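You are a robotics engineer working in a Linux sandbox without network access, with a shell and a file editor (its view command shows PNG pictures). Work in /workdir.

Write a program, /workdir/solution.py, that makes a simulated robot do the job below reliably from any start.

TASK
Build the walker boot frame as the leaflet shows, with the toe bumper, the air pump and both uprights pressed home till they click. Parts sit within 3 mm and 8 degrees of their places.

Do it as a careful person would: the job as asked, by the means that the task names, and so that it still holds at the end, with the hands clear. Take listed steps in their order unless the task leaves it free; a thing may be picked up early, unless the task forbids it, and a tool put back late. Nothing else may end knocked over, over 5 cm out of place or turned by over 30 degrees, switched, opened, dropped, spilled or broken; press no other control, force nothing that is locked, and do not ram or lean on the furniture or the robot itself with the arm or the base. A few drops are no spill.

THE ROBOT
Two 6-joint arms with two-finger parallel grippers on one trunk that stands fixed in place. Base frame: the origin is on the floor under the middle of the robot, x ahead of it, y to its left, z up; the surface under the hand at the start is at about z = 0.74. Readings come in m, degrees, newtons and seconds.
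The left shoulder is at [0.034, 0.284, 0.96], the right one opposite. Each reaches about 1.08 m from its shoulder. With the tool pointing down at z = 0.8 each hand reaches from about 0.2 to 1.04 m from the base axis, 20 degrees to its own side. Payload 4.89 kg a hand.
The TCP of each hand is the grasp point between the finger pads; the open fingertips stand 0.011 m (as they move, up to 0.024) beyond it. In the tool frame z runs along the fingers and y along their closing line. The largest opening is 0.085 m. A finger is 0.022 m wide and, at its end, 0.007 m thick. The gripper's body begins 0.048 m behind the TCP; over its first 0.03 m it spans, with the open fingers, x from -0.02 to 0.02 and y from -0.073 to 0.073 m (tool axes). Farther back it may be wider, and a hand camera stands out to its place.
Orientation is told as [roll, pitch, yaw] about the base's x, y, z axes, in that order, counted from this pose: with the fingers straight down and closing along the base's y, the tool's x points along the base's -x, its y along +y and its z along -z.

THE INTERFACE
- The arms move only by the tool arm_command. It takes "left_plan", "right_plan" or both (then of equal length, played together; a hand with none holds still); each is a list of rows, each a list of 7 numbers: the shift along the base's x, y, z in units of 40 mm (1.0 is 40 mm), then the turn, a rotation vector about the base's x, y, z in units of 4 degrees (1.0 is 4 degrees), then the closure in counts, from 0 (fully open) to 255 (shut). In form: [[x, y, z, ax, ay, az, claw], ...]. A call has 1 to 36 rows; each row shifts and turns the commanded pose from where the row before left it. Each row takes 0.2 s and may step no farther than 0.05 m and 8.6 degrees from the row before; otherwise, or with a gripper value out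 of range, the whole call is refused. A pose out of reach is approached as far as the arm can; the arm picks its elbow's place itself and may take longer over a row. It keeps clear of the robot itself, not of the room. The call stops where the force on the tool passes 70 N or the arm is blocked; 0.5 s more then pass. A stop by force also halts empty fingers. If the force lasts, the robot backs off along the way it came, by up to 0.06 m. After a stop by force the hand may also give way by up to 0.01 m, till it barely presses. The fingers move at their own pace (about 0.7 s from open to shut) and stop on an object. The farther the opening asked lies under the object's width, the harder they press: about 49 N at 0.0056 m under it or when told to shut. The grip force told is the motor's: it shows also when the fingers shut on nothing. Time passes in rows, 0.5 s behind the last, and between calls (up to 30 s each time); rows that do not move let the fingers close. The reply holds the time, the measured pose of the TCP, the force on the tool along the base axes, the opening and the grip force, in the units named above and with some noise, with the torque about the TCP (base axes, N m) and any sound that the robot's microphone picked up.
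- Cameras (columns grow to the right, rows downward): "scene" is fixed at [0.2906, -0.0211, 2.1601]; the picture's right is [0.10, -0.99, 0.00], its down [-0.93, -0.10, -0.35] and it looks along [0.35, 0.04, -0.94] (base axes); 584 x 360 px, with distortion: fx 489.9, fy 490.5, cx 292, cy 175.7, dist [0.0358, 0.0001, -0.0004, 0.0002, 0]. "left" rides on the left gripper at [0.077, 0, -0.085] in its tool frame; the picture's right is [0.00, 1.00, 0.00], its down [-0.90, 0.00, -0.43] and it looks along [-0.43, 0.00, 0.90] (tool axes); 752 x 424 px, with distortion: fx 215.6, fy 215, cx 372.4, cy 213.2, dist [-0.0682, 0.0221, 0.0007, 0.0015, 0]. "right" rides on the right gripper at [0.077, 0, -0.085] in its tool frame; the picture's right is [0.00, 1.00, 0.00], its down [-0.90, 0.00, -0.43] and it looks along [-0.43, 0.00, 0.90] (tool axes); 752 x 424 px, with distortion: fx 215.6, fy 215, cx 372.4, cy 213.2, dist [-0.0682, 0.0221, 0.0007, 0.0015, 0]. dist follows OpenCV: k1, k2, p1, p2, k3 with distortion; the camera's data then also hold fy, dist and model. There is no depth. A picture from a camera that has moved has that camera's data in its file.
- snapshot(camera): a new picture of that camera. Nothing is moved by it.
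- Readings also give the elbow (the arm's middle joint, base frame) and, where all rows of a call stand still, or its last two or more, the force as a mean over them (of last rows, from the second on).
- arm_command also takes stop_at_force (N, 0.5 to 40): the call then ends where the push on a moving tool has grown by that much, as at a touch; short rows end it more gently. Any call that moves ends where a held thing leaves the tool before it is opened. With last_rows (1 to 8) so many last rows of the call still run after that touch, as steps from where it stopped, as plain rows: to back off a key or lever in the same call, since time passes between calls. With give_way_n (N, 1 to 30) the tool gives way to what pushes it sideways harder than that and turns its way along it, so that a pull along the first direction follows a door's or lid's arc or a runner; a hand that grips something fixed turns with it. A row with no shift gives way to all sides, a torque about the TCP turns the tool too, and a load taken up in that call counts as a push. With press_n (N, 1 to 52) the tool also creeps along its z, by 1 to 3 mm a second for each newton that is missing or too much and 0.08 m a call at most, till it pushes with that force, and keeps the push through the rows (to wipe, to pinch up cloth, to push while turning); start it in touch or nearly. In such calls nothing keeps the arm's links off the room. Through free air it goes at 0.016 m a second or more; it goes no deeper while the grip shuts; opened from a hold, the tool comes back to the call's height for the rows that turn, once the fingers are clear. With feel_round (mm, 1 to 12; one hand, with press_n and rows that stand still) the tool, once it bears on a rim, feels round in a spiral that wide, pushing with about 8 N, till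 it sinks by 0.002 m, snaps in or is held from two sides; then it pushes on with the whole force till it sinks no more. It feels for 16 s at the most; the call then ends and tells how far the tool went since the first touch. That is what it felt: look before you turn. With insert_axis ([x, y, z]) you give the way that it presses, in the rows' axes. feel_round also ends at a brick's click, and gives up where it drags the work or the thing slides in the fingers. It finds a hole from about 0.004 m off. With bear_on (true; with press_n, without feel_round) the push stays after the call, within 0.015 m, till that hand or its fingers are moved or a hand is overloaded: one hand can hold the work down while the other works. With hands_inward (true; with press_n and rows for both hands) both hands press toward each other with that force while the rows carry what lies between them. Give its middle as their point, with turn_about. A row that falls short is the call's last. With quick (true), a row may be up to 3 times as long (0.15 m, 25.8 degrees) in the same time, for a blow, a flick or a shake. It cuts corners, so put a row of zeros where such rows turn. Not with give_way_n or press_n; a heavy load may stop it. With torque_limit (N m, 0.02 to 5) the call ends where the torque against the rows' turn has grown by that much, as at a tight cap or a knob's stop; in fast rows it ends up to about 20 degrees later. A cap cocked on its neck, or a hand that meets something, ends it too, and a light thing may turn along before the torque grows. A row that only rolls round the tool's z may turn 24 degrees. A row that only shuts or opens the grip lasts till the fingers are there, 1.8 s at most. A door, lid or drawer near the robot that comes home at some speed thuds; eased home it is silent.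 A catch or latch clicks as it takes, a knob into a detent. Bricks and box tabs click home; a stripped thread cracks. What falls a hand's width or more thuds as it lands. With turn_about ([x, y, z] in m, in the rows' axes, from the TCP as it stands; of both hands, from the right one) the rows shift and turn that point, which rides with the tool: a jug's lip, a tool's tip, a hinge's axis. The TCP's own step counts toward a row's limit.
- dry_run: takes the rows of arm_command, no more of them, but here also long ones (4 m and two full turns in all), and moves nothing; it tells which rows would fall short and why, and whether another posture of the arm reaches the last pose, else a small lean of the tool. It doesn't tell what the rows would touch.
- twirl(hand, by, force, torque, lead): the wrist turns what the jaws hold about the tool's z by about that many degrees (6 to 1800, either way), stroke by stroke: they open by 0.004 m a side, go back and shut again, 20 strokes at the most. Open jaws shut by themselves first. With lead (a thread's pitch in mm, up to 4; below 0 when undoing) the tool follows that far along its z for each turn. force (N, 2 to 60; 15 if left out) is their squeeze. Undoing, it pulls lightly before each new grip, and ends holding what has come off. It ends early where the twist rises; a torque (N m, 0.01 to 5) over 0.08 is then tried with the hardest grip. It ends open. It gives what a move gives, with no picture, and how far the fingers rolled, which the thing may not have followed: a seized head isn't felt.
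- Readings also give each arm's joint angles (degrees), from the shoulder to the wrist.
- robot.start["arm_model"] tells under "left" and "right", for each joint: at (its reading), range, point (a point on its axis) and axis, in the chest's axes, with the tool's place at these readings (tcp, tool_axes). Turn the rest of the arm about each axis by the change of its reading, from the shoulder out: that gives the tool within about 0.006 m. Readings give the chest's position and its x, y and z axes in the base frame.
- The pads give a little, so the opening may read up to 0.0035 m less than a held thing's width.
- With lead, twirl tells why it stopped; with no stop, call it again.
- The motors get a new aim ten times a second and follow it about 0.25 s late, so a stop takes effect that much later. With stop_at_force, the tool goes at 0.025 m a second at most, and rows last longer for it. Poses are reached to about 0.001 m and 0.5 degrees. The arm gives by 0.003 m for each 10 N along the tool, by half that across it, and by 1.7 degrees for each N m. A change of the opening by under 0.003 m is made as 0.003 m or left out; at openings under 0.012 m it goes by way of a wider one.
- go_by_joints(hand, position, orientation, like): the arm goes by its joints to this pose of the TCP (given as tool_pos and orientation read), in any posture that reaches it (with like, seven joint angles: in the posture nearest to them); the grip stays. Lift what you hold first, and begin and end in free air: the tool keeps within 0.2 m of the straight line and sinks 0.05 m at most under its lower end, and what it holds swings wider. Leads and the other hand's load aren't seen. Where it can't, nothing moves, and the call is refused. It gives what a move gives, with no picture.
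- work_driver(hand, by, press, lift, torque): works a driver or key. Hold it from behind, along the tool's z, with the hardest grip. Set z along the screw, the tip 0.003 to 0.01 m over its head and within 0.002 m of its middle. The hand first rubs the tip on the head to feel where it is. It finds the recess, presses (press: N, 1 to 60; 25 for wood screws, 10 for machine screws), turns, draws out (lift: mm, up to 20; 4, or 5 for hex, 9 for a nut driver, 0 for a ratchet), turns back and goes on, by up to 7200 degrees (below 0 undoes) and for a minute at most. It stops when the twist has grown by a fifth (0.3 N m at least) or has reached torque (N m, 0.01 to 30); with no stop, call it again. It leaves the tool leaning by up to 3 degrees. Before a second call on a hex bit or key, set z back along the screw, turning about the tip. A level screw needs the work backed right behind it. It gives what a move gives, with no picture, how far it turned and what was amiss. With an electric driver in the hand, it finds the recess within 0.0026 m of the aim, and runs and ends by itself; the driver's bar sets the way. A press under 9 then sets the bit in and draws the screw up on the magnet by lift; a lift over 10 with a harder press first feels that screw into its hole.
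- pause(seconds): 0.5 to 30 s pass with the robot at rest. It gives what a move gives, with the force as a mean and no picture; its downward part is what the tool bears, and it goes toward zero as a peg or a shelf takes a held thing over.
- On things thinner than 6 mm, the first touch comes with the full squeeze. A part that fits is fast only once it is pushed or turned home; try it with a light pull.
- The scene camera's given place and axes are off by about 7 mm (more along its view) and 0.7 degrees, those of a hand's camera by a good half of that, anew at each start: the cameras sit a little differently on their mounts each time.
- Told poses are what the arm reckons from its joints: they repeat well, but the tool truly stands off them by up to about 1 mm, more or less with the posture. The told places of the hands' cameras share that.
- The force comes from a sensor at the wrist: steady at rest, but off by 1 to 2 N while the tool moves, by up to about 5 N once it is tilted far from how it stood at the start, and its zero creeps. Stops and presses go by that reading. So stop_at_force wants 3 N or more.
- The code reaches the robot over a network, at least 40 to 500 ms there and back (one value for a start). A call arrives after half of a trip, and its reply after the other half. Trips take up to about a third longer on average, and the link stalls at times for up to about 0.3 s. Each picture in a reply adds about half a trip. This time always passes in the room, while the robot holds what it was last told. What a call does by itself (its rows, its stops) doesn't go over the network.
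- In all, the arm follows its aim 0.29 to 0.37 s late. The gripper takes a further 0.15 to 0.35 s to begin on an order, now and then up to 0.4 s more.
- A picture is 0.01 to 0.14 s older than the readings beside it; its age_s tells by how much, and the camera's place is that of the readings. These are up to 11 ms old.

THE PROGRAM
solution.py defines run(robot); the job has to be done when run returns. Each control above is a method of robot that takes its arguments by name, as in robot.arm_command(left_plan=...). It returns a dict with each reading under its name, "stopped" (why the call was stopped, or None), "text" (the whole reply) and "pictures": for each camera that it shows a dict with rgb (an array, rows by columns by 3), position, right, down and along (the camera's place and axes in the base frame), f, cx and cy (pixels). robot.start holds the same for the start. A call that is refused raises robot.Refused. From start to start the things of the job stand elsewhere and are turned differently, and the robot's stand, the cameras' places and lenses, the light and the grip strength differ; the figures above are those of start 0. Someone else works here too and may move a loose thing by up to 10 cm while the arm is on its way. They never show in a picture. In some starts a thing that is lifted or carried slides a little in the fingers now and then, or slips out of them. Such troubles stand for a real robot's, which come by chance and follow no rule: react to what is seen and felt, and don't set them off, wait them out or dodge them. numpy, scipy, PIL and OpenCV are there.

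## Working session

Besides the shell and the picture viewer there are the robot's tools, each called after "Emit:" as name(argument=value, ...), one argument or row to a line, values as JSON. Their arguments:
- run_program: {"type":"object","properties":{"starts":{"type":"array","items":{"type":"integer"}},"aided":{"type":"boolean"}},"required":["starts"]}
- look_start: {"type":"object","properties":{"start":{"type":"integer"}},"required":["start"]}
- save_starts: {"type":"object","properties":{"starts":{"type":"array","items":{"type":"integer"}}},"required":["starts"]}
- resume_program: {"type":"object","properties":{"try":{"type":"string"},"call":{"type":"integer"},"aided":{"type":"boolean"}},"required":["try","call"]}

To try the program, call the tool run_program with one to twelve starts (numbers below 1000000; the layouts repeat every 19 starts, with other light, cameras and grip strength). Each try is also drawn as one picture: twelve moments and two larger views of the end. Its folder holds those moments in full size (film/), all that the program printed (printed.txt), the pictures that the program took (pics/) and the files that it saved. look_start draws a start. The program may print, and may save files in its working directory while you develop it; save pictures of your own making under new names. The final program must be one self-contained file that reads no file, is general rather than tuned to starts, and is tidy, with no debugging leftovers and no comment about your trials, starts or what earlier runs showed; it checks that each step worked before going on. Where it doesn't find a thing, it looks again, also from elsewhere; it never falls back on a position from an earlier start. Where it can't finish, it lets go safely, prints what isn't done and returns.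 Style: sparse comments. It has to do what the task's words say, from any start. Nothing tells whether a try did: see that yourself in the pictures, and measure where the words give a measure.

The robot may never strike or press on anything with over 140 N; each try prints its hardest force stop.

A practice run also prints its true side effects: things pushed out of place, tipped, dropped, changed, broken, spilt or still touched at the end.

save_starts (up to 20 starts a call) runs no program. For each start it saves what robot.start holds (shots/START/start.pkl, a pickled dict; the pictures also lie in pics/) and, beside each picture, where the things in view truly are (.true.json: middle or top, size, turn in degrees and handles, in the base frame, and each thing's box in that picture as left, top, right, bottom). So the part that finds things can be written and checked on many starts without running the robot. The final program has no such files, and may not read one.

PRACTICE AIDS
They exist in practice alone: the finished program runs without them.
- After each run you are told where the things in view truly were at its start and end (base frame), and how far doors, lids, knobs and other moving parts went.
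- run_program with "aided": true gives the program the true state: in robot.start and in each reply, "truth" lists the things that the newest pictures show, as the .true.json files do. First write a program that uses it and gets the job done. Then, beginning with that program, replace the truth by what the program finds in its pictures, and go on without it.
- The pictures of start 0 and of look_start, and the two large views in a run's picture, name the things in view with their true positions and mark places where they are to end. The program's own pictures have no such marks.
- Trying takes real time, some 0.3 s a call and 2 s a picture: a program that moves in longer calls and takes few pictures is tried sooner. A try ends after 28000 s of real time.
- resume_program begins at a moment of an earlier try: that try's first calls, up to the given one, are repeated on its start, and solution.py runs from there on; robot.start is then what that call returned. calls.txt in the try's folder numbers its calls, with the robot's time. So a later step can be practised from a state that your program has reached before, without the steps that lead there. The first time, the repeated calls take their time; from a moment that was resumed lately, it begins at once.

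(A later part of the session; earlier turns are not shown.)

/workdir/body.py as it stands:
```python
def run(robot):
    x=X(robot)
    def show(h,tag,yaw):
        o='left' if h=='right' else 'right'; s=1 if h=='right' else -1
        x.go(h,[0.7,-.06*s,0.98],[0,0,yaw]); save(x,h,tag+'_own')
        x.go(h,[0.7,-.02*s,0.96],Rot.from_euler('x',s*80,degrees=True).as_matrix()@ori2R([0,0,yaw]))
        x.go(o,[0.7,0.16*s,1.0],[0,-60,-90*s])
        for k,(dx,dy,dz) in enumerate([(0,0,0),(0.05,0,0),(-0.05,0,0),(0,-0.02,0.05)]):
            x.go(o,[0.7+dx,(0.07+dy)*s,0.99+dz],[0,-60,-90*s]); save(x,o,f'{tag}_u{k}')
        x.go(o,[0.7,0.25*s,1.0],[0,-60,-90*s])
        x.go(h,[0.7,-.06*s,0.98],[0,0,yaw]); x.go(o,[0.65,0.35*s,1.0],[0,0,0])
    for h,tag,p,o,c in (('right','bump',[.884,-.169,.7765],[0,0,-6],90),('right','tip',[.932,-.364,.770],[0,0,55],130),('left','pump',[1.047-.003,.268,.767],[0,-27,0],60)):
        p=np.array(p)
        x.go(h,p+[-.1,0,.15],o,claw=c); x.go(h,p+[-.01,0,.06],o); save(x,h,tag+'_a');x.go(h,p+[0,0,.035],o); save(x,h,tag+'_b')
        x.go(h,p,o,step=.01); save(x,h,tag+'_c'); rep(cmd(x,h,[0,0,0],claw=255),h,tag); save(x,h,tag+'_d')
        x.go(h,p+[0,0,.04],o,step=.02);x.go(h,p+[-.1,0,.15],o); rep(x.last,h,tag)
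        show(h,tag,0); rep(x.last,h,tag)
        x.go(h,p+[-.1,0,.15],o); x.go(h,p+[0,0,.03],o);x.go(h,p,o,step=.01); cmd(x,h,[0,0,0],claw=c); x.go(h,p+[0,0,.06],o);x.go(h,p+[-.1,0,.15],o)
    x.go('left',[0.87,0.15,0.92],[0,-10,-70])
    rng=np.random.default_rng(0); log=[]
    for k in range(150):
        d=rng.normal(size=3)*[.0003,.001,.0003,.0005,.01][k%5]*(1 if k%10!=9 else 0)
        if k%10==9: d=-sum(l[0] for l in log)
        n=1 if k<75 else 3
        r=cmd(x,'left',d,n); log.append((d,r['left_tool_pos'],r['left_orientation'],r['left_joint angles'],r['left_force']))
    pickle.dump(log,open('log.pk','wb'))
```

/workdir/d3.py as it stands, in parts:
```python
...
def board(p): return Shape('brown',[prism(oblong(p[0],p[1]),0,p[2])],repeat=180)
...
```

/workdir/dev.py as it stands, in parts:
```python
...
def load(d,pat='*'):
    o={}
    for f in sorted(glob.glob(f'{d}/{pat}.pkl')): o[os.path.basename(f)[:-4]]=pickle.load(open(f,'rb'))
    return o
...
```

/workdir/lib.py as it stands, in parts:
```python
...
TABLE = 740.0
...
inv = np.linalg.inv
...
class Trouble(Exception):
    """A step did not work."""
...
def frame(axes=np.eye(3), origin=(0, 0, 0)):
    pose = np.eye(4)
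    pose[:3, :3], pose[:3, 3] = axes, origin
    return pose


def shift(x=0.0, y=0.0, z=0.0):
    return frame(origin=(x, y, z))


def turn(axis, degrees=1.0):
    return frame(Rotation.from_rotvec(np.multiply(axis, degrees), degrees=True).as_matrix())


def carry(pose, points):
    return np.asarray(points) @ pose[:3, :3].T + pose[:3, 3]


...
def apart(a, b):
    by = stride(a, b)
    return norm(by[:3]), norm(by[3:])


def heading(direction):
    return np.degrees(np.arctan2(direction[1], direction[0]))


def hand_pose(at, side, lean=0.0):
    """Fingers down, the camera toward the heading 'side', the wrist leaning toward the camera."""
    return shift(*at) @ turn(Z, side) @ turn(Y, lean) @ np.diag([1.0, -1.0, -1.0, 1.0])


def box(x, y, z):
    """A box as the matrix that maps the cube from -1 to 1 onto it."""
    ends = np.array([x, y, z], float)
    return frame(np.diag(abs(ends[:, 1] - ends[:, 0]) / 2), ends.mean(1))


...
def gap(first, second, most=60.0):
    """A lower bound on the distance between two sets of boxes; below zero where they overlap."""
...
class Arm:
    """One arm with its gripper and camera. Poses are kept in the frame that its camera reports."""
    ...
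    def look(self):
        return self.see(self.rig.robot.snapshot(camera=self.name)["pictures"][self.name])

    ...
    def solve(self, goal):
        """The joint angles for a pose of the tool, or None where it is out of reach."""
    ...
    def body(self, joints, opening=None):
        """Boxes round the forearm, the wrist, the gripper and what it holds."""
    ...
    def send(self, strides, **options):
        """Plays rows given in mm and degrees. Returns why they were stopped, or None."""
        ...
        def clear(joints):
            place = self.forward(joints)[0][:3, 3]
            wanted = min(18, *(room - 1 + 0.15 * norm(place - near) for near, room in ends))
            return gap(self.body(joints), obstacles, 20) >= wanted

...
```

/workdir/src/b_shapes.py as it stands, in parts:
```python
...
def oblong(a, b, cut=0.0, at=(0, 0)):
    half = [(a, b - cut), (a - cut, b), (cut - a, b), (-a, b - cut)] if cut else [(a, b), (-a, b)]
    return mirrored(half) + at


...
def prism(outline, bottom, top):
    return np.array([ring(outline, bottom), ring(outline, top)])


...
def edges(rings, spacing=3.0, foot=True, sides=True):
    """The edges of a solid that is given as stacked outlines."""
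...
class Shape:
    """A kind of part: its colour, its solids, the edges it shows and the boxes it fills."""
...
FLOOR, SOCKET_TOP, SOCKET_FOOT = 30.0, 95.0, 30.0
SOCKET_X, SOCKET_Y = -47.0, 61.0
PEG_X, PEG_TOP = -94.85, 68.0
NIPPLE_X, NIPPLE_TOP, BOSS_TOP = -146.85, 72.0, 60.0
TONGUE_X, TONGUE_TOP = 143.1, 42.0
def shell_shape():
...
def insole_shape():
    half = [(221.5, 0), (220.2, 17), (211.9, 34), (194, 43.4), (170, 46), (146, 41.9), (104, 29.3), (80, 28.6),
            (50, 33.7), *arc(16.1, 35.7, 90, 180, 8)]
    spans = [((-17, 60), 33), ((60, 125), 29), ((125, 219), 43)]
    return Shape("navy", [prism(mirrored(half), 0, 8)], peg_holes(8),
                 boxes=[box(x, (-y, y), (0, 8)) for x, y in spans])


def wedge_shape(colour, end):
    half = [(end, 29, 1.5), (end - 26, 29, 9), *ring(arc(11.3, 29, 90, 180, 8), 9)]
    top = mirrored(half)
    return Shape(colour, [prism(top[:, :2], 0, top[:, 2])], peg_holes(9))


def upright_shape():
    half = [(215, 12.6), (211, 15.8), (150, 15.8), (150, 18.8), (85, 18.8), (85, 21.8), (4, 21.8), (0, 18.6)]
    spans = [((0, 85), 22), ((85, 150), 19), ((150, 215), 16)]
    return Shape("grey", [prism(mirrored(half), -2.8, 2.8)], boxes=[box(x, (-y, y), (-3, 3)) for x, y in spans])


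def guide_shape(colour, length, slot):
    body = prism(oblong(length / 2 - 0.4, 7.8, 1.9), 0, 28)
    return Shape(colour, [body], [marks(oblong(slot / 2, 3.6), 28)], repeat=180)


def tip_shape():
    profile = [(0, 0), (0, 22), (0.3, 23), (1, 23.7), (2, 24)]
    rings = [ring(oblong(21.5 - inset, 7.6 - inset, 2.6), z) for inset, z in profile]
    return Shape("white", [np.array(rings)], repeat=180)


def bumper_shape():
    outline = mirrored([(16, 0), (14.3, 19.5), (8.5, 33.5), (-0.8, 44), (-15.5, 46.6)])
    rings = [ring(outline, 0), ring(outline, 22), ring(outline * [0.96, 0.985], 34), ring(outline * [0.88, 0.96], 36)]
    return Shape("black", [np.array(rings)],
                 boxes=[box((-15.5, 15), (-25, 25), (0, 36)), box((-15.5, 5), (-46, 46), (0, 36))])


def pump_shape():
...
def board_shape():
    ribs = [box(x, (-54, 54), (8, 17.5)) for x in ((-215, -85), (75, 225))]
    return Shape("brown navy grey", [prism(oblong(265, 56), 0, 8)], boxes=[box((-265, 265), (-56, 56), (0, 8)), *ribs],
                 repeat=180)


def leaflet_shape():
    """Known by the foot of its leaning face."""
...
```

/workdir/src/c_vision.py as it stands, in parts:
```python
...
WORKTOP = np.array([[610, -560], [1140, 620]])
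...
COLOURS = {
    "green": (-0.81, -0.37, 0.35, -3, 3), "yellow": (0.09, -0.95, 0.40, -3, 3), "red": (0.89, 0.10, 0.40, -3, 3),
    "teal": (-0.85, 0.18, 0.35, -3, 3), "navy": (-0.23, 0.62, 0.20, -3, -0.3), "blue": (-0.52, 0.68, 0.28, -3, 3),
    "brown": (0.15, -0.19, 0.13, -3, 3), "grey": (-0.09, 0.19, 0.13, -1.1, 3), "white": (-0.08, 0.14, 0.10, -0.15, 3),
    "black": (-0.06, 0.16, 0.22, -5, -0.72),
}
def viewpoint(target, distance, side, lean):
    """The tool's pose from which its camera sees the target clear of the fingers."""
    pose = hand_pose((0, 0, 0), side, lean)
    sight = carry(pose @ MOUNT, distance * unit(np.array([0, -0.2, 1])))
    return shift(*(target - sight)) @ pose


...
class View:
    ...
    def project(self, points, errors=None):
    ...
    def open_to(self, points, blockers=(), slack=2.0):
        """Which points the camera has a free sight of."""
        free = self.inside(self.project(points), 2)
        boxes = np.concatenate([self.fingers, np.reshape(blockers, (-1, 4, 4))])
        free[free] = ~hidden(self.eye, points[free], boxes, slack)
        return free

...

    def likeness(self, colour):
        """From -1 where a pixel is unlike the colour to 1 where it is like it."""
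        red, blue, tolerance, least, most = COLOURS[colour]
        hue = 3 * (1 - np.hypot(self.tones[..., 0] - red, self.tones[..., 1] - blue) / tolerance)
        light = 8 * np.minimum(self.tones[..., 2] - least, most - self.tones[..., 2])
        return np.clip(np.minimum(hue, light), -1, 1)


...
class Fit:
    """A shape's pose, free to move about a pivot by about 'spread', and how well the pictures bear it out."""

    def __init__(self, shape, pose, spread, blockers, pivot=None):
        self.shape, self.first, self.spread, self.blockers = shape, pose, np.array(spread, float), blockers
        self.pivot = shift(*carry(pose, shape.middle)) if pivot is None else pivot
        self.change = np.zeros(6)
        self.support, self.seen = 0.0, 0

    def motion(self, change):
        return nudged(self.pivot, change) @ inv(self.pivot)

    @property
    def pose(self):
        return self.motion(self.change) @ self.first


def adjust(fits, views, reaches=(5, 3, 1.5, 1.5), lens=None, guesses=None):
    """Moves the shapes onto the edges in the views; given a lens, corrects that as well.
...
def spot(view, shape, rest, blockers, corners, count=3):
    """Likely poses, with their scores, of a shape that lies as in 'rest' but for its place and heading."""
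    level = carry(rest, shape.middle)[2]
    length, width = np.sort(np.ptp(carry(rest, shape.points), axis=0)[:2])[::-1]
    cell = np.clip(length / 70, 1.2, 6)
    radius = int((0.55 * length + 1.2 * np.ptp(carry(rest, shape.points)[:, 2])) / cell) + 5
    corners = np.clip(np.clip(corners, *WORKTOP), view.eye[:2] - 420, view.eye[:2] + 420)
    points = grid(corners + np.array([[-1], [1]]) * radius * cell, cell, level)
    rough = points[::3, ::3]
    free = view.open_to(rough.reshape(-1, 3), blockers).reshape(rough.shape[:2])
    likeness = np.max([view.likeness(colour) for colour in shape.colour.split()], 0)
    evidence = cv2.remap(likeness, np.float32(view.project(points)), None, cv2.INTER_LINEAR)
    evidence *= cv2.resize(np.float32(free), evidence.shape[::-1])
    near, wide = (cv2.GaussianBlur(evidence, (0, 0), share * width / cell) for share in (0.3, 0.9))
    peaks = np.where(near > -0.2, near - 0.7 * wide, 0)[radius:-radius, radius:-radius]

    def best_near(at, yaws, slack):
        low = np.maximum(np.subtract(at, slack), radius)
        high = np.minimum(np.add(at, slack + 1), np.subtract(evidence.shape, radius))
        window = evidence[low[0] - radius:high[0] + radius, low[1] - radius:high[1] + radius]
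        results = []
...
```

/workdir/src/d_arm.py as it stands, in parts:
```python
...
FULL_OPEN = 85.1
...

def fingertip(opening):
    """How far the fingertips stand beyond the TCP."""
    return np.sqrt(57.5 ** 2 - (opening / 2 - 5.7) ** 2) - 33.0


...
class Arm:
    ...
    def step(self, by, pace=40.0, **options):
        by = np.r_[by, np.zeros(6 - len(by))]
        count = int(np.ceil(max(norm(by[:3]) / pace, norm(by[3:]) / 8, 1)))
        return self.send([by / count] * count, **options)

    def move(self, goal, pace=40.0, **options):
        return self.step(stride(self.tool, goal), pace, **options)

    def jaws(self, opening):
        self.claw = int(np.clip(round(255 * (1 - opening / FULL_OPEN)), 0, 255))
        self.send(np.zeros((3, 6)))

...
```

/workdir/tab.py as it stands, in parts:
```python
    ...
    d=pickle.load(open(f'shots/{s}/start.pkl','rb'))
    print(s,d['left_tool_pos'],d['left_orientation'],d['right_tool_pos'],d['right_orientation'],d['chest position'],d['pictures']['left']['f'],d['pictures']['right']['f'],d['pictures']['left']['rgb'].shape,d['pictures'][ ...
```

View /workdir/v/a.png

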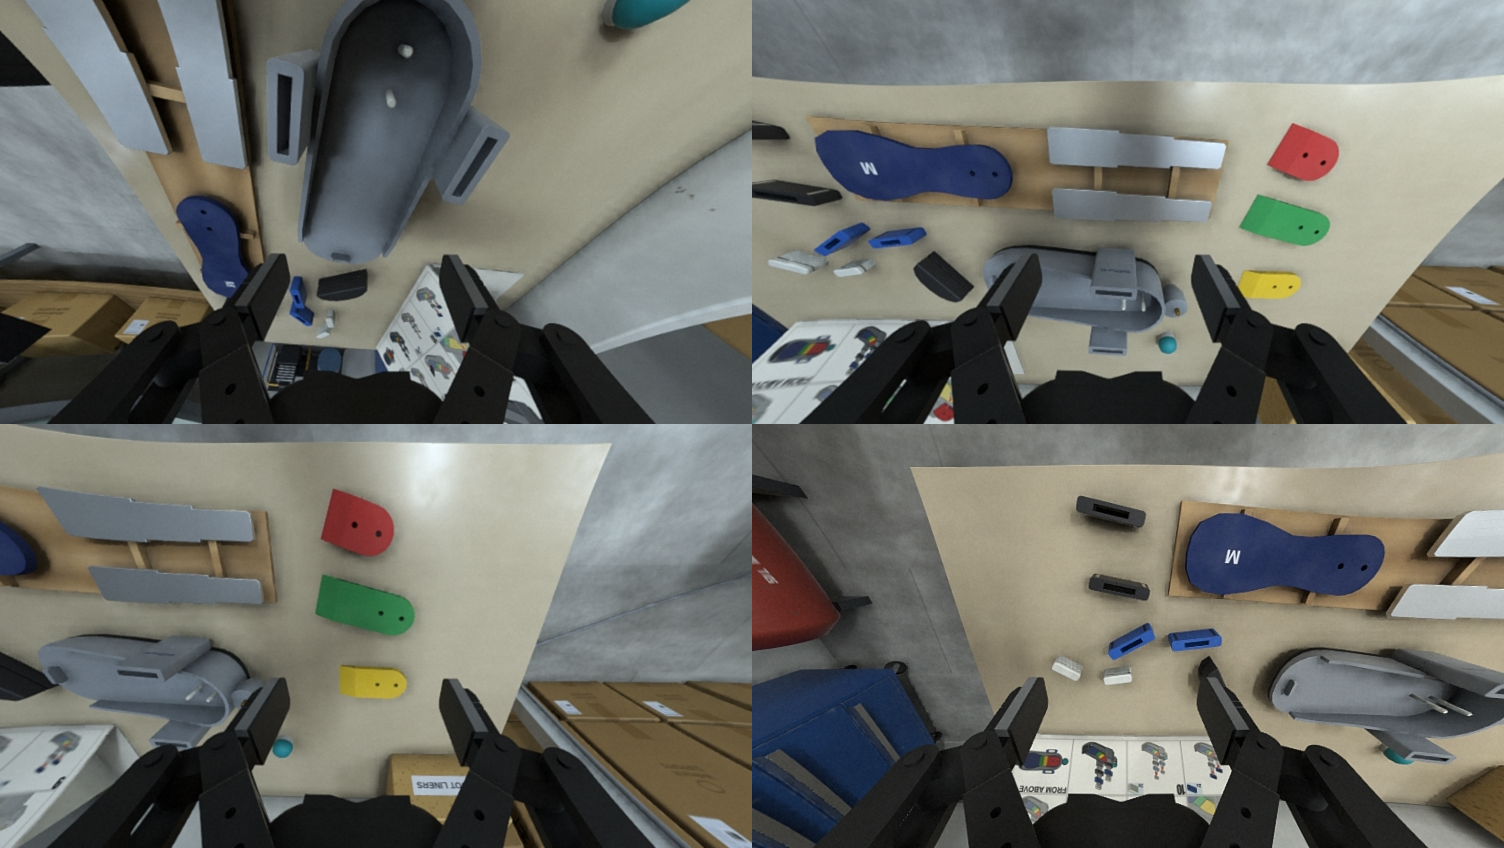

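```bash
cd /workdir && python - <<'E'
import re
s=open('src/b_shapes.py').read()
s=s.replace('''    ribs = [box(x, (-54, 54), (8, 17.5)) for x in ((-215, -85), (75, 225))]
    return Shape("brown navy grey", [prism(oblong(265, 56), 0, 8)], boxes=[box((-265, 265), (-56, 56), (0, 8)), *ribs],
                 repeat=180)''','''    ribs = [box((x - 6, x + 6), (-53, 53), (8, 17.5)) for x in (-200, -100, 75, 186)]
    return Shape("brown navy grey", [prism(oblong(265, 56), 0, 8)], boxes=[box((-265, 265), (-56, 56), (0, 8)), *ribs],
                 repeat=180)''')
open('src/b_shapes.py','w').write(s)
s=open('src/c_vision.py').read()
s=s.replace('''    def likeness(self, colour):
        """From -1 where a pixel is unlike the colour to 1 where it is like it."""
        red, blue, tolerance, least, most = COLOURS[colour]
        hue = 3 * (1 - np.hypot(self.tones[..., 0] - red, self.tones[..., 1] - blue) / tolerance)
        light = 8 * np.minimum(self.tones[..., 2] - least, most - self.tones[..., 2])
        return np.clip(np.minimum(hue, light), -1, 1)
''','''    def likeness(self, shape, points):
        """From -1 where the picture is unlike the shape's colours at these points to 1 where it is like them."""
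        tones = cv2.remap(self.tones, np.float32(self.project(points)), None, cv2.INTER_LINEAR)
        best = -1
        for red, blue, tolerance, least, most in map(COLOURS.get, shape.colour.split()):
            hue = 3 * (1 - np.hypot(tones[..., 0] - red, tones[..., 1] - blue) / tolerance)
            light = 8 * np.minimum(tones[..., 2] - least, most - tones[..., 2])
            best = np.clip(np.minimum(hue, light), best, 1)
        return best

    def tinge(self, shape, pose, blockers):
        """How well the colour within the shape's outline suits it."""
        points = carry(pose, 0.75 * shape.edges[:, :3] + 0.25 * shape.middle)
        points = points[self.open_to(points, blockers)]
        return self.likeness(shape, points[None]).mean() if len(points) else 0.0
''')
s=s.replace('''    likeness = np.max([view.likeness(colour) for colour in shape.colour.split()], 0)
    evidence = cv2.remap(likeness, np.float32(view.project(points)), None, cv2.INTER_LINEAR)
''','''    evidence = view.likeness(shape, points)
''')
open('src/c_vision.py','w').write(s)
E
cat > src/e_scene.py <<'E'
# ---------------------------------------------------------------- keeping track of the things

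ROOM = [box((600, 1300), (-700, 700), (600, TABLE)), box((1115, 1300), (380, 700), (600, 870)),
        box((1240, 1300), (-700, 700), (600, 1300))]
UNSEEN = [box((600, 1300), (-700, 700), (600, 840)), box((1060, 1300), (-700, 700), (600, 1000))]
SURVEY = {"left": [(790, 410), (960, 300), (900, 70), (730, 150)], "right": [(770, -310), (940, -260), (760, -80)]}
PARK = {"left": hand_pose((560, 480, 1000), 180), "right": hand_pose((560, -480, 1000), 180)}
OVERHEAD = [(180, lean) for lean in (0, 10, 20, 30, 40)]
LOOSELY, CLOSELY = (4, 4, 0.8, 0.2, 0.2, 4), (1.5, 1.5, 0.6, 0.15, 0.15, 1.5)


class Part:
    """A thing of the job. It has a pose where it lies, a grip while it is held, and a seat on the shell."""

    def __init__(self, name, shape, seat=None, level=0.0):
        self.name, self.shape, self.seat = name, shape, seat
        self.rest = shift(z=TABLE + level)
        self.pose = self.grip = None
        self.placed = False

    @property
    def middle(self):
        return carry(self.pose, self.shape.middle)


class Scene:
    """The robot and what it knows of the table."""

    def __init__(self, robot):
        self.robot, self.reply = robot, robot.start
        self.left, self.right = self.arms = Arm(self, "left"), Arm(self, "right")
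        self.shell = Part("shell", shell_shape())
        self.leaflet = Part("leaflet", leaflet_shape())
        self.board = Part("board", board_shape())
        self.insole = Part("insole", insole_shape(), shift(PEG_X, 0, FLOOR), 18)
        self.wedges = [Part(f"{colour} wedge", wedge_shape(colour, end), shift(PEG_X, 0, FLOOR + 8 + 9 * k))
                       for k, (colour, end) in enumerate([("green", 119.1), ("yellow", 92.2), ("red", 66.1)])]
        self.pump = Part("pump", pump_shape(), shift(NIPPLE_X, 0, BOSS_TOP))
        self.bumper = Part("bumper", bumper_shape(), shift(TONGUE_X + 3.5, 0, FLOOR))

        def pair(name, shape, seat, level=0.0):
            return [Part(f"{side} {name}", shape, shift(SOCKET_X, y, SOCKET_FOOT) @ seat, level)
                    for side, y in (("far", SOCKET_Y), ("near", -SOCKET_Y))]

        self.uprights = pair("upright", upright_shape(), frame(np.c_[Z, -X, -Y]), 21)
        self.guides = (pair("wide guide", guide_shape("black", 75, 39.2), shift(z=85))
                       + pair("narrow guide", guide_shape("blue", 69, 33.2), shift(z=150)))
        self.tips = pair("tip", tip_shape(), shift(z=195))
        self.steps = [self.insole, *self.wedges, self.pump, self.bumper, *self.uprights, *self.guides, *self.tips]
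        self.parts = [self.shell, self.leaflet, *self.steps, self.board]
        self.surveyed = False

    def other(self, arm):
        return self.right if arm is self.left else self.left

    def where(self, part):
        return self.shell.pose @ part.seat if part.placed else part.pose

    def boxes(self, *without):
        """Boxes round the things that are known and not held."""
        things = [part for part in self.parts if part.pose is not None and part.grip is None and part not in without]
        return np.concatenate([np.empty((0, 4, 4))] + [self.where(part) @ part.shape.boxes for part in things])

    def obstacles(self, arm, *without):
        other = self.other(arm)
        return np.concatenate([ROOM + UNSEEN * (not self.surveyed), self.boxes(*without), other.body(other.joints)])

    def travel(self, arm, goal, *without):
        arm.travel(goal, self.obstacles(arm, *without))

    def park(self, arm):
        if apart(arm.tool, PARK[arm.name])[0] > 5:
            self.travel(arm, PARK[arm.name])

    def look(self, arm):
        """A picture in which the other arm counts as blocking the sight."""
        view, other = arm.look(), self.other(arm)
        view.fingers = np.concatenate([view.fingers, other.body(other.joints)])
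        return view

    def look_at(self, arm, target, distance=300, stances=OVERHEAD):
        """A view of the target from the first stance that is free, or None."""
        obstacles = self.obstacles(arm)
        for side, lean in stances:
            goal = viewpoint(target, distance, side, lean)
            joints = arm.solve(goal)
            if joints is not None and gap(arm.body(joints), obstacles) > 12:
                arm.travel(goal, obstacles)
                return self.look(arm)
        return None

    def survey(self, arm):
        self.park(self.other(arm))
        views = [self.look_at(arm, np.array([*target, TABLE])) for target in SURVEY[arm.name]]
        return [view for view in views if view]

    def find(self, part, views, corners=WORKTOP, spread=LOOSELY):
        """Searches the views for the part and notes its pose. Says whether it was there."""
        blockers = self.boxes(*self.parts) if part is self.board else self.boxes(part)
        taken = self.boxes(part, self.board)
        best, least = None, 1.05 if part in (self.leaflet, self.board) else 1.2
        for view in views:
            for score, pose in spot(view, part.shape, part.rest, blockers, corners)[:3]:
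                if score + 1 > least:
                    fit = adjust([Fit(part.shape, pose, spread, blockers)], [view])
                    merit = (score + fit.support) * min(1, 0.7 + fit.seen / 100)
                    if merit > least and (part is self.board or gap(fit.pose @ part.shape.boxes, taken) > -4):
                        best, least = fit.pose, merit
        if best is not None:
            part.pose = best
        return best is not None

    def calibrate(self, arm):
        """Finds the camera's errors by viewing the insole from all round."""
        shape, target = self.insole.shape, self.insole.middle
        guesses = {}
        for side, lean, distance in [(180, 20, 190), (100, 0, 250), (60, -25, 170), (0, -30, 200), (-80, 0, 170),
                                     (-120, 20, 230)]:
            view = self.look_at(arm, target, distance, [(side, lean), (side + 20, lean), (side, lean - 15)])
            near = target[:2] + np.array([[-30], [30]])
            if view and self.find(self.insole, [view], near, (5, 5, 4, 0.5, 0.5, 5)):
                guesses[view] = self.insole.pose
        if len(guesses) < 4:
            return False
        fit = Fit(shape, self.insole.pose, (8, 8, 0.7, 0.3, 0.3, 3), self.boxes(*self.parts))
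        adjust([fit], list(guesses), (2, 3, 1.5, 1.5), arm.lens, guesses)
        self.insole.pose = fit.pose
        return fit.support > 0.75

    def take_stock(self):
        views = []
        for arm in self.arms:
            own = self.survey(arm)
            for _ in range(3):
                if self.find(self.insole, own, spread=(5, 5, 4, 0.5, 0.5, 5)) and self.calibrate(arm):
                    break
                arm.lens.errors = np.zeros(10)
                own = self.survey(arm)
            else:
                raise Trouble("the cameras could not be checked against the insole")
            views += own
        for part in self.parts:
            if part is not self.insole and not self.find(part, views):
                raise Trouble(f"the {part.name} was not found")
        if self.board.pose[:3, 0] @ (self.insole.middle - self.board.middle) < 0:
            self.board.pose = self.board.pose @ turn(Z, 180)
        self.surveyed = True


E
cat > harness.py <<'E'
"""Dev harness: logs calls and fits, checkpoints the job for resume_program."""
import os, sys, pickle, time, glob, traceback
import numpy as np
import lib
from lib import *
np.set_printoptions(precision=2, suppress=True, linewidth=200)
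LOG=None; REC=[]; CALLS=[0]; JOB=[None]; PIC=[0]
def log(*a):
    print(*a,file=LOG,flush=True)
def f(v,n=1): return '['+' '.join(f'{x:.{n}f}' for x in np.ravel(v))+']'
def pp(P): return f(P[:3,3])+f(Rotation.from_matrix(P[:3,:3]).as_euler('xyz',degrees=True))
class Spy:
    def __init__(s,r): s.r=r; s.start=r.start; s.Refused=r.Refused; s.truth={}
    def __getattr__(s,name):
        fn=getattr(s.r,name)
        def call(**k):
            CALLS[0]+=1
            r=fn(**k)
            if name=='snapshot':
                PIC[0]+=1
                for p in r['pictures'].values(): p['n']=CALLS[0]
                if r.get('truth'): s.truth=r['truth']
                log(f'#{CALLS[0]} snap {k["camera"]}'); return r
            o={a:b for a,b in k.items() if 'plan' not in a}
            for h in('left','right'):
                if h+'_plan' in k or name=='pause':
                    R=np.array(k.get(h+'_plan',[[0]*7]))
                    extra={a:b for a,b in r.items() if a not in s.start and 'mean' not in a and a!='truth'}
                    log(f'#{CALLS[0]} t{r["t"]:.1f} {h[0].upper()} n{len(R)} {f(R[:,:3].sum(0)*40)}{f(R[:,3:6].sum(0)*4,0)} c{int(R[-1,6])} {o or ""} -> {f(np.array(r[h+"_tool_pos"])*1000)} F{f(r[h+"_force"])} T{f(r[h+"_torque"],2)} w{r[h+"_grip_width"]*1000:.1f} g{r[h+"_grasp_force"]:.0f} {r["stopped"] or ""} {extra or ""}')
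            return r
        return call
_adjust=lib.adjust
def name_of(shape):
    j=JOB[0]
    for p in (j.parts if j else []):
        if p.shape is shape: return p.name
    return '?'
def spy_adjust(fits,views,*a,**k):
    r=_adjust(fits,views,*a,**k)
    caller=sys._getframe(1).f_code.co_name
    if caller!='find':
        for t in fits:
            log(f'   fit[{caller}] {name_of(t.shape)} v{[v.picture.get("n") for v in views]} sup{t.support:.2f} n{t.seen} tinge{views[-1].tinge(t.shape,t.pose,t.blockers):.2f} d{f(t.change,2)} {pp(t.pose)}')
            for v in views:
                REC.append(dict(n=v.picture.get('n'),name=name_of(t.shape),pose=t.pose,first=t.first,spread=t.spread,pivot=t.pivot,blockers=t.blockers,errors=v.lens.errors.copy(),tints=list(v.lens.tints[-9:]),fingers=v.fingers,caller=caller,meta={a:b for a,b in v.picture.items() if a!='rgb'}))
    return r
lib.adjust=spy_adjust
_find=lib.Scene.find
def spy_find(self,part,views,*a,**k):
    ok=_find(self,part,views,*a,**k)
    log(f'   find {part.name} v{[v.picture.get("n") for v in views]} {pp(part.pose) if ok else None}')
    return ok
lib.Scene.find=spy_find
def key(r): return '%.2f_%.4f_%.4f'%(r['t'],r['left_tool_pos'][0],r['right_tool_pos'][1])
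def save(job,label):
    job.reply=job.robot.pause(seconds=0.5) if False else job.reply
    job.left.send(np.zeros((1,6)))
    S=dict(start=job.first,calls=CALLS[0],parts=[{a:b for a,b in vars(p).items() if a in('pose','grip','placed','rest')} for p in job.parts],
      arms=[dict(errors=a.lens.errors,tints=a.lens.tints,bias=a.bias,claw=a.claw,held=job.parts.index(a.held) if a.held else None) for a in job.arms],
      rest={a:b for a,b in vars(job).items() if isinstance(b,(bool,float,int,np.ndarray))})
    os.makedirs('/workdir/ckpt',exist_ok=True)
    pickle.dump(S,open('/workdir/ckpt/'+key(job.reply)+'.pkl','wb'))
    log(f'== checkpoint {label} call {CALLS[0]}'); print(f'ckpt {label}: {CALLS[0]}')
def begin(robot,cls):
    global LOG
    LOG=open('log.txt','w'); spy=Spy(robot); CALLS[0]=0; REC.clear()
    fn='/workdir/ckpt/'+key(robot.start)+'.pkl'
    if robot.start['t']>0:
        S=pickle.load(open(fn,'rb')); spy.start=S['start']; job=cls(spy); job.reply=robot.start; CALLS[0]=S['calls']
        for p,d in zip(job.parts,S['parts']): vars(p).update(d)
        for a,d in zip(job.arms,S['arms']):
            a.lens.errors,a.lens.tints,a.bias,a.claw=d['errors'],d['tints'],d['bias'],d['claw']; a.held=job.parts[d['held']] if d['held'] is not None else None
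        vars(job).update(S['rest'])
    else: job=cls(spy)
    job.first={a:b for a,b in spy.start.items()}; JOB[0]=job
    return job
def session(robot,cls,fn):
    job=begin(robot,cls); t=time.process_time()
    try: fn(job)
    except Exception: log(traceback.format_exc()); print(traceback.format_exc()[-600:])
    pickle.dump(REC,open('fits.pkl','wb')); log('cpu',time.process_time()-t)
E
cat > dev.sh <<'E'
#!/bin/bash
# usage: dev.sh  (body of def go(j) on stdin)
cd /workdir; cat src/[a-z]_*.py > lib.py; python -m py_compile lib.py
{ echo "import sys; sys.path.insert(0,'/workdir')"; echo "from harness import *"; cat; echo; echo "def run(robot): session(robot,getattr(lib,'Job',Scene),go)"; } > solution.py; python -m py_compile solution.py
E
chmod +x dev.sh; ./dev.sh <<'E'
def go(j):
    j.take_stock()
    for a in j.arms: log(a.name,f(a.lens.errors,3))
    j.park(j.right)
    save(j,'stock')
E
```

```text
(no output)
```

Emit:
run_program(
  starts=[0],
  aided=true,
)

```text
start 0: the program ran to its end; ended at 91 s after 51 calls; force stops 0; side effects: none; picture: runs/009_start0/film.png
truly, at the start (base frame, m): boot shell middle [0.902, 0.089, 0.787], turned -94.0 degrees; foam insole middle [0.726, -0.091, 0.762], turned -91.0 degrees; green heel wedge middle [0.802, 0.469, 0.744], turned -98.0 degrees; yellow heel wedge middle [0.906, 0.406, 0.744], turned -115.0 degrees; red heel wedge middle [0.688, 0.439, 0.744], turned -67.0 degrees; wide strap guide middle [0.683, -0.346, 0.754], turned -108.0 degrees; narrow strap guide middle [0.793, -0.314, 0.754], turned -74.0 degrees; upright tip middle [0.961, -0.21, 0.752], turned -101.0 degrees; wide strap guide middle [0.74, -0.333, 0.754], turned -92.0 degrees; narrow strap guide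 middle [0.852, -0.345, 0.754], turned -102.0 degrees; upright tip middle [0.932, -0.364, 0.752], turned -125.0 degrees; toe bumper middle [0.884, -0.169, 0.758], turned -96.0 degrees; air pump middle [1.047, 0.268, 0.757], turned -98.0 degrees; boot upright middle [0.695, 0.19, 0.761], turned -1.0 degrees; boot upright middle [0.771, 0.188, 0.761], turned -1.0 degrees; boot parts board middle [0.73, 0.042, 0.749], turned -91.0 degrees
truly, at the end (base frame, m): boot shell middle [0.902, 0.089, 0.787], turned -94.0 degrees; foam insole middle [0.726, -0.091, 0.762], turned -91.0 degrees; green heel wedge middle [0.802, 0.469, 0.744], turned -98.0 degrees; yellow heel wedge middle [0.906, 0.406, 0.744], turned -115.0 degrees; red heel wedge middle [0.688, 0.439, 0.744], turned -67.0 degrees; wide strap guide middle [0.683, -0.346, 0.754], turned -108.0 degrees; narrow strap guide middle [0.793, -0.314, 0.754], turned -74.0 degrees; upright tip middle [0.961, -0.21, 0.752], turned -101.0 degrees; wide strap guide middle [0.74, -0.333, 0.754], turned -92.0 degrees; narrow strap guide middle [0.852, -0.345, 0.754], turned -102.0 degrees; upright tip middle [0.932, -0.364, 0.752], turned -125.0 degrees; toe bumper middle [0.884, -0.169, 0.758], turned -96.0 degrees; air pump middle [1.047, 0.268, 0.757], turned -98.0 degrees; boot upright middle [0.695, 0.19, 0.761], turned -1.0 degrees; boot upright middle [0.771, 0.188, 0.761], turned -1.0 degrees; boot parts board middle [0.73, 0.042, 0.749], turned -91.0 degrees
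Traceback (most recent call last):
  File "/workdir/harness.py", line 79, in session
    try: fn(job)
         ~~^^^^^
  File "solution.py", line 4, in go
    j.take_stock()
    ~~~~~~~~~~~~^^
  File "/workdir/lib.py", line 860, in take_stock
    raise Trouble("the cameras could not be checked against the insole")
lib.Trouble: the cameras could not be checked against the insole
```

```bash
cd /workdir && grep -v '^#' runs/009_start0/log.txt | head -50 | cut -c1-220; head -5 runs/009_start0/calls.txt | cut -c1-200; ls runs/009_start0/pics | head; grep -n "" runs/009_start0/log.txt | head -6 | cut -c1-250
```

```text
   find insole v[3, 5, 7, 9] [730.5 6.9 764.2][-0.3 -0.0 -91.5]
   find insole v[11] [730.1 6.7 763.7][-0.2 -0.1 -91.7]
   find insole v[13] [726.2 7.7 763.9][-0.0 0.3 -91.6]
   find insole v[15] [733.1 8.8 763.8][-0.3 -0.2 -91.7]
   find insole v[17, 19, 21, 23] [730.8 7.3 764.7][-0.3 0.0 -91.5]
   find insole v[25] [730.2 6.7 763.7][-0.2 -0.1 -91.7]
   find insole v[27] [726.1 7.5 763.7][-0.1 0.2 -91.6]
   find insole v[29] [733.1 8.8 763.8][-0.1 -0.2 -91.7]
   find insole v[31, 33, 35, 37] [730.7 7.0 764.3][-0.3 -0.0 -91.5]
   find insole v[39] [730.3 6.9 763.8][-0.2 -0.1 -91.7]
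   find insole v[41] [726.1 7.6 763.5][0.0 0.2 -91.6]
   find insole v[43] [733.1 8.7 763.7][-0.1 -0.2 -91.7]
Traceback (most recent call last):
  File "/workdir/harness.py", line 79, in session
    try: fn(job)
         ~~^^^^^
  File "solution.py", line 4, in go
    j.take_stock()
    ~~~~~~~~~~~~^^
  File "/workdir/lib.py", line 860, in take_stock
    raise Trouble("the cameras could not be checked against the insole")
lib.Trouble: the cameras could not be checked against the insole

cpu 5.864577455
1 2.2 s arm_command
2 5.5 s arm_command
3 5.7 s snapshot
4 8.1 s arm_command
5 8.4 s snapshot
000_left.json
000_left.png
000_right.json
000_right.png
000_scene.json
000_scene.png
004_left.json
004_left.png
006_left.json
006_left.png
1:#1 t2.2 R n6 [-132.7 -144.7 -29.8][-0 -0 0] c0  -> [560.3 -479.6 1000.5] F[-0.3 0.6 0.3] T[-0.08 -0.04 -0.02] w85.1 g0  {"right joints allow a turn about the tool's z of": [190.0, -150.0]}
2:#2 t5.5 L n11 [267.4 215.3 -140.8][-0 -0 0] c0  -> [793.4 410.1 946.2] F[-0.7 -0.4 -0.4] T[0.06 -0.13 0.02] w85.1 g0  {"left joints allow a turn about the tool's z of": [160.0, -180.0]}
3:#3 snap left
4:#4 t8.1 L n5 [133.7 -110.3 -2.7][-0 -10 0] c0  -> [926.8 299.4 943.4] F[-0.8 -0.4 0.3] T[0.06 -0.09 0.03] w85.1 g0  {"left joints allow a turn about the tool's z of": [170.0, -170.0]}
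5:#5 snap left
6:#6 t10.8 L n6 [-59.5 -229.9 0.1][0 -0 -0] c0  -> [867.2 69.8 943.5] F[-0.4 -0.6 0.3] T[0.07 -0.04 0.02] w85.1 g0  {"left joints allow a turn about the tool's z of": [190.0, -160.0]}
```

```bash
cd /workdir && python - <<'E'
s=open('src/e_scene.py').read()
a=s.index('    def take_stock(self):')
s=s[:a]+'''    def take_stock(self):
        views = [view for arm in self.arms for view in self.survey(arm)]
        for part in self.parts:
            if not self.find(part, views, spread=ROUGHLY):
                raise Trouble(f"the {part.name} was not found")
        self.surveyed = True
        for arm in self.arms[::-1]:
            self.park(self.other(arm))
            if not self.calibrate(arm):
                raise Trouble(f"the {arm.name} camera could not be checked against the insole")
        for part in self.parts:
            if part is not self.insole and not self.find(part, views, part.around(25)):
                raise Trouble(f"the {part.name} was not found")
        if self.board.pose[:3, 0] @ (self.insole.middle - self.board.middle) < 0:
            self.board.pose = self.board.pose @ turn(Z, 180)


'''
s=s.replace('''        return carry(self.pose, self.shape.middle)
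''','''        return carry(self.pose, self.shape.middle)

    def around(self, distance):
        return self.middle[:2] + [[-distance], [distance]]
''')
s=s.replace('''            near = target[:2] + np.array([[-30], [30]])
            if view and self.find(self.insole, [view], near, (5, 5, 4, 0.5, 0.5, 5)):''','''            if view and self.find(self.insole, [view], self.insole.around(30), ROUGHLY):''')
s=s.replace('''LOOSELY, CLOSELY = (4, 4, 0.8, 0.2, 0.2, 4), (1.5, 1.5, 0.6, 0.15, 0.15, 1.5)''','''ROUGHLY, LOOSELY, CLOSELY = (5, 5, 4, 0.5, 0.5, 5), (4, 4, 0.8, 0.2, 0.2, 4), (1.5, 1.5, 0.6, 0.15, 0.15, 1.5)''')
s=s.replace('''        fit = Fit(shape, self.insole.pose, (8, 8, 0.7, 0.3, 0.3, 3), self.boxes(*self.parts))
''','''        level = shift(*self.insole.pose[:2, 3]) @ turn(Z, heading(self.insole.pose[:3, 0])) @ self.insole.rest
        fit = Fit(shape, level, (8, 8, 0.7, 0.2, 0.2, 3), self.boxes(*self.parts))
''')
open('src/e_scene.py','w').write(s)
s=open('harness.py').read()
s=s.replace("and a!='truth'}","and a!='truth' and 'allow' not in a}")
open('harness.py','w').write(s)
E
./dev.sh <<'E'
def go(j):
    j.take_stock()
    for a in j.arms: log(a.name,f(a.lens.errors,3))
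    j.park(j.right)
    save(j,'stock')
E
```

```text
(no output)
```

Emit:
run_program(
  starts=[0],
  aided=true,
)

```text
start 0: the program ran to its end; ended at 125 s after 44 calls; force stops 0; side effects: none; picture: runs/010_start0/film.png
truly, at the start (base frame, m): boot shell middle [0.902, 0.089, 0.787], turned -94.0 degrees; foam insole middle [0.726, -0.091, 0.762], turned -91.0 degrees; green heel wedge middle [0.802, 0.469, 0.744], turned -98.0 degrees; yellow heel wedge middle [0.906, 0.406, 0.744], turned -115.0 degrees; red heel wedge middle [0.688, 0.439, 0.744], turned -67.0 degrees; wide strap guide middle [0.683, -0.346, 0.754], turned -108.0 degrees; narrow strap guide middle [0.793, -0.314, 0.754], turned -74.0 degrees; upright tip middle [0.961, -0.21, 0.752], turned -101.0 degrees; wide strap guide middle [0.74, -0.333, 0.754], turned -92.0 degrees; narrow strap guide middle [0.852, -0.345, 0.754], turned -102.0 degrees; upright tip middle [0.932, -0.364, 0.752], turned -125.0 degrees; toe bumper middle [0.884, -0.169, 0.758], turned -96.0 degrees; air pump middle [1.047, 0.268, 0.757], turned -98.0 degrees; boot upright middle [0.695, 0.19, 0.761], turned -1.0 degrees; boot upright middle [0.771, 0.188, 0.761], turned -1.0 degrees; boot parts board middle [0.73, 0.042, 0.749], turned -91.0 degrees
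truly, at the end (base frame, m): boot shell middle [0.902, 0.089, 0.787], turned -94.0 degrees; foam insole middle [0.726, -0.091, 0.762], turned -91.0 degrees; green heel wedge middle [0.802, 0.469, 0.744], turned -98.0 degrees; yellow heel wedge middle [0.906, 0.406, 0.744], turned -115.0 degrees; red heel wedge middle [0.688, 0.439, 0.744], turned -67.0 degrees; wide strap guide middle [0.683, -0.346, 0.754], turned -108.0 degrees; narrow strap guide middle [0.793, -0.314, 0.754], turned -74.0 degrees; upright tip middle [0.961, -0.21, 0.752], turned -101.0 degrees; wide strap guide middle [0.74, -0.333, 0.754], turned -92.0 degrees; narrow strap guide middle [0.852, -0.345, 0.754], turned -102.0 degrees; upright tip middle [0.932, -0.364, 0.752], turned -125.0 degrees; toe bumper middle [0.884, -0.169, 0.758], turned -96.0 degrees; air pump middle [1.047, 0.268, 0.757], turned -98.0 degrees; boot upright middle [0.695, 0.19, 0.761], turned -1.0 degrees; boot upright middle [0.771, 0.188, 0.761], turned -1.0 degrees; boot parts board middle [0.73, 0.042, 0.749], turned -91.0 degrees
ckpt stock: 44
```

```bash
cd /workdir && d=$(ls -d runs/* | tail -1); grep -v '^#' $d/log.txt | tail -32 | cut -c1-200
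```

```text
   find insole v[22] [726.4 4.9 752.5][-0.0 -0.0 -91.5]
   find insole v[25] [723.4 8.4 752.4][-0.1 0.2 -91.6]
   find insole v[27] [725.9 15.3 755.2][0.0 0.3 -91.6]
   find insole v[29] [730.8 15.8 758.0][-0.0 0.2 -91.7]
   fit[calibrate] insole v[18, 20, 22, 25, 27, 29] sup0.97 n1389 tinge0.99 d[-2.74 -6.31 -0.93 0.11 0.05 -0.12] [728.3 9.4 757.3][-0.1 0.1 -91.8]
   find insole v[32] [730.3 6.6 763.6][-0.3 -0.1 -91.7]
   find insole v[34] [726.2 7.3 763.8][-0.2 0.3 -91.6]
   find insole v[36] [724.0 8.0 762.5][-0.0 0.4 -91.5]
   find insole v[38] [724.1 14.1 761.7][0.1 0.4 -91.5]
   find insole v[41] [732.4 13.8 762.9][0.1 -0.1 -91.6]
   find insole v[43] [733.1 8.9 763.5][-0.1 -0.2 -91.7]
   fit[calibrate] insole v[32, 34, 36, 38, 41, 43] sup0.95 n1378 tinge0.99 d[-3.42 1.48 -0.44 0.09 0.17 0.11] [729.5 10.4 757.7][-0.2 0.1 -91.6]
   find shell v[3, 5, 7, 9, 12, 14, 16] [902.3 88.7 739.6][-0.0 -0.0 -94.2]
   find leaflet v[3, 5, 7, 9, 12, 14, 16] [1024.8 -259.5 743.7][0.0 -0.0 -88.5]
   find green wedge v[3, 5, 7, 9, 12, 14, 16] [810.6 520.1 740.0][-0.0 0.1 -98.0]
   find yellow wedge v[3, 5, 7, 9, 12, 14, 16] [923.6 441.2 739.9][0.0 0.2 -115.0]
   find red wedge v[3, 5, 7, 9, 12, 14, 16] [679.0 461.8 739.0][0.0 -0.0 -67.5]
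   find pump v[3, 5, 7, 9, 12, 14, 16] [1045.1 266.4 739.7][-0.0 0.0 -0.0]
   find bumper v[3, 5, 7, 9, 12, 14, 16] [884.2 -169.1 738.2][-0.1 -0.0 -96.6]
   find far upright v[3, 5, 7, 9, 12, 14, 16] [769.1 82.3 759.5][0.0 -0.2 88.5]
   find near upright v[3, 5, 7, 9, 12, 14, 16] [692.8 83.7 759.3][0.0 0.0 88.4]
   find far wide guide v[3, 5, 7, 9, 12, 14, 16] [737.3 -332.0 739.1][0.0 -0.1 87.8]
   find near wide guide v[3, 5, 7, 9, 12, 14, 16] [681.8 -345.8 739.6][0.0 -0.0 72.0]
   find far narrow guide v[3, 5, 7, 9, 12, 14, 16] [789.9 -313.5 739.4][-0.0 -0.0 106.2]
   find near narrow guide v[3, 5, 7, 9, 12, 14, 16] [850.4 -346.0 739.2][-0.2 -0.0 77.9]
   find far tip v[3, 5, 7, 9, 12, 14, 16] [929.7 -364.2 738.9][-0.1 -0.0 55.5]
   find near tip v[3, 5, 7, 9, 12, 14, 16] [959.0 -209.9 739.5][-0.0 0.0 78.3]
   find board v[3, 5, 7, 9, 12, 14, 16] [730.8 39.4 740.4][-0.0 -0.3 87.8]
left [2.526 -5.417 3.818 -0.293 0.376 0.110 -0.000 0.374 0.499 0.000]
right [-1.393 -3.846 -4.990 0.095 0.058 0.229 0.001 -0.155 0.590 0.001]
== checkpoint stock call 44
cpu 57.291113946
```

```bash
cd /workdir && cat > src/f_job.py <<'E'
# ---------------------------------------------------------------- the work

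IN_HAND = (2, 1, 2, 0.6, 3, 0.8)


class Hold:
    """A way to grip a part: the tool's pose in the part's frame, with the fingertips at 'at'."""

    def __init__(self, at, side, lean, width, spare=6.0, squeeze=8.0):
        self.tool = hand_pose(at, side, lean) @ shift(z=-fingertip(width))
        self.width, self.open, self.shut = width, width + 2 * spare, width - squeeze


class Job(Scene):

    def room(self, arm, pose, opening, *without):
        joints = arm.solve(pose)
        return -np.inf if joints is None else gap(arm.body(joints, opening), self.obstacles(arm, *without))

    def refit(self, part, views, spread=CLOSELY):
        held = [arm for arm in self.arms if arm.held]
        blockers = np.concatenate([self.boxes(part)] + [arm.tool @ arm.held.grip @ arm.held.shape.boxes for arm in held])
        fit = adjust([Fit(part.shape, part.pose, spread, blockers)], views)
        part.pose = fit.pose
        return fit

    def check_grip(self, arm, view, spread=IN_HAND):
        part = arm.held
        fit = adjust([Fit(part.shape, view.tool @ part.grip, spread, self.boxes(), view.tool @ shift(z=12))], [view])
        part.grip = inv(view.tool) @ fit.pose
        return fit

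    def pick(self, arm, part, hold):
        arm.claw = counts(hold.open)
        self.travel(arm, shift(z=55) @ part.pose @ hold.tool)
        views = [self.look(arm)]
        self.refit(part, views, LOOSELY)
        arm.move(shift(z=14) @ part.pose @ hold.tool)
        views.append(self.look(arm))
        self.refit(part, views)
        arm.move(part.pose @ hold.tool, stop_at_force=5)
        arm.jaws(hold.shut)
        miss = inv(arm.tool) @ part.pose @ hold.tool
        part.grip, arm.held = shift(miss[0, 3], 0, miss[2, 3]) @ inv(hold.tool), part

    def release(self, arm, hold):
        part = arm.held
        part.pose, part.grip, arm.held = arm.tool @ part.grip, None, None
        arm.jaws(hold.open)

    def draw_shell(self, goal):
        arm, shell = self.left, self.shell
        hold = Hold((SOCKET_X, -SOCKET_Y, 73), 180, 0, 18.9, spare=10)
        self.pick(arm, shell, hold)
        arm.step(3 * Z)
        arm.move(shift(z=3) @ goal @ inv(shell.grip), pace=12)
        arm.step(-3 * Z)
        self.release(arm, hold)
        shell.pose = goal
        arm.step(55 * Z)
        self.refit(shell, [self.look(arm)], LOOSELY)


E
python - <<'E'
s=open('/workdir/src/d_arm.py').read()
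s=s.replace('''        self.claw = int(np.clip(round(255 * (1 - opening / FULL_OPEN)), 0, 255))
''','''        self.claw = counts(opening)
''')
s=s.replace('''def fingertip(opening):''','''def counts(opening):
    return int(np.clip(round(255 * (1 - opening / FULL_OPEN)), 0, 255))


def fingertip(opening):''')
open('/workdir/src/d_arm.py','w').write(s)
E
./dev.sh <<'E'
def go(j):
    L=j.left
    j.draw_shell(shift(880,80,TABLE)@turn(Z,-76))
    save(j,'shell')
    p=j.insole; h=Hold((98,0,1.5),180,0,57.5,spare=4,squeeze=3)
    j.pick(L,p,h)
    L.step(25*Z); j.check_grip(L,j.look(L))
    goal=lambda z: shift(z=z)@j.shell.pose@p.seat@inv(p.grip)
    j.travel(L,goal(75)); v=[j.look(L)]; j.check_grip(L,v[-1]); j.refit(j.shell,v)
    L.move(goal(44)); v.append(j.look(L)); j.check_grip(L,v[-1]); j.refit(j.shell,v)
    L.move(goal(42)); log('goal0',pp(goal(0)))
    save(j,'insole hover')
    L.move(goal(-1),stop_at_force=4)
    j.check_grip(L,j.look(L))
E
```

```text
(no output)
```

Emit:
resume_program(
  try="runs/010_start0",
  call=44,
  aided=true,
)

```text
start 0: the program crashed; ended at 125 s after 0 calls; force stops 0; side effects: none; picture: runs/011_start0/film.png
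truly, at the start (base frame, m): boot shell middle [0.902, 0.089, 0.787], turned -94.0 degrees; foam insole middle [0.726, -0.091, 0.762], turned -91.0 degrees; green heel wedge middle [0.802, 0.469, 0.744], turned -98.0 degrees; yellow heel wedge middle [0.906, 0.406, 0.744], turned -115.0 degrees; red heel wedge middle [0.688, 0.439, 0.744], turned -67.0 degrees; wide strap guide middle [0.683, -0.346, 0.754], turned -108.0 degrees; narrow strap guide middle [0.793, -0.314, 0.754], turned -74.0 degrees; upright tip middle [0.961, -0.21, 0.752], turned -101.0 degrees; wide strap guide middle [0.74, -0.333, 0.754], turned -92.0 degrees; narrow strap guide middle [0.852, -0.345, 0.754], turned -102.0 degrees; upright tip middle [0.932, -0.364, 0.752], turned -125.0 degrees; toe bumper middle [0.884, -0.169, 0.758], turned -96.0 degrees; air pump middle [1.047, 0.268, 0.757], turned -98.0 degrees; boot upright middle [0.695, 0.19, 0.761], turned -1.0 degrees; boot upright middle [0.771, 0.188, 0.761], turned -1.0 degrees; boot parts board middle [0.73, 0.042, 0.749], turned -91.0 degrees
truly, at the end (base frame, m): boot shell middle [0.902, 0.089, 0.787], turned -94.0 degrees; foam insole middle [0.726, -0.091, 0.762], turned -91.0 degrees; green heel wedge middle [0.802, 0.469, 0.744], turned -98.0 degrees; yellow heel wedge middle [0.906, 0.406, 0.744], turned -115.0 degrees; red heel wedge middle [0.688, 0.439, 0.744], turned -67.0 degrees; wide strap guide middle [0.683, -0.346, 0.754], turned -108.0 degrees; narrow strap guide middle [0.793, -0.314, 0.754], turned -74.0 degrees; upright tip middle [0.961, -0.21, 0.752], turned -101.0 degrees; wide strap guide middle [0.74, -0.333, 0.754], turned -92.0 degrees; narrow strap guide middle [0.852, -0.345, 0.754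], turned -102.0 degrees; upright tip middle [0.932, -0.364, 0.752], turned -125.0 degrees; toe bumper middle [0.884, -0.169, 0.758], turned -96.0 degrees; air pump middle [1.047, 0.268, 0.757], turned -98.0 degrees; boot upright middle [0.695, 0.19, 0.761], turned -1.0 degrees; boot upright middle [0.771, 0.188, 0.761], turned -1.0 degrees; boot parts board middle [0.73, 0.042, 0.749], turned -91.0 degrees
Traceback (most recent call last):
  File "solution.py", line 18, in run
    def run(robot): session(robot,getattr(lib,'Job',Scene),go)
                    ~~~~~~~^^^^^^^^^^^^^^^^^^^^^^^^^^^^^^^^^^^
  File "/workdir/harness.py", line 78, in session
    job=begin(robot,cls); t=time.process_time()
  File "/workdir/harness.py", line 69, in begin
    S=pickle.load(open(fn,'rb')); spy.start=S['start']; job=cls(spy); job.reply=robot.start; CALLS[0]=S['calls']
                  ~~~~^^^^^^^^^
FileNotFoundError: [Errno 2] No such file or directory: '/workdir/ckpt/124.50_0.7110_-0.4802.pkl'
```

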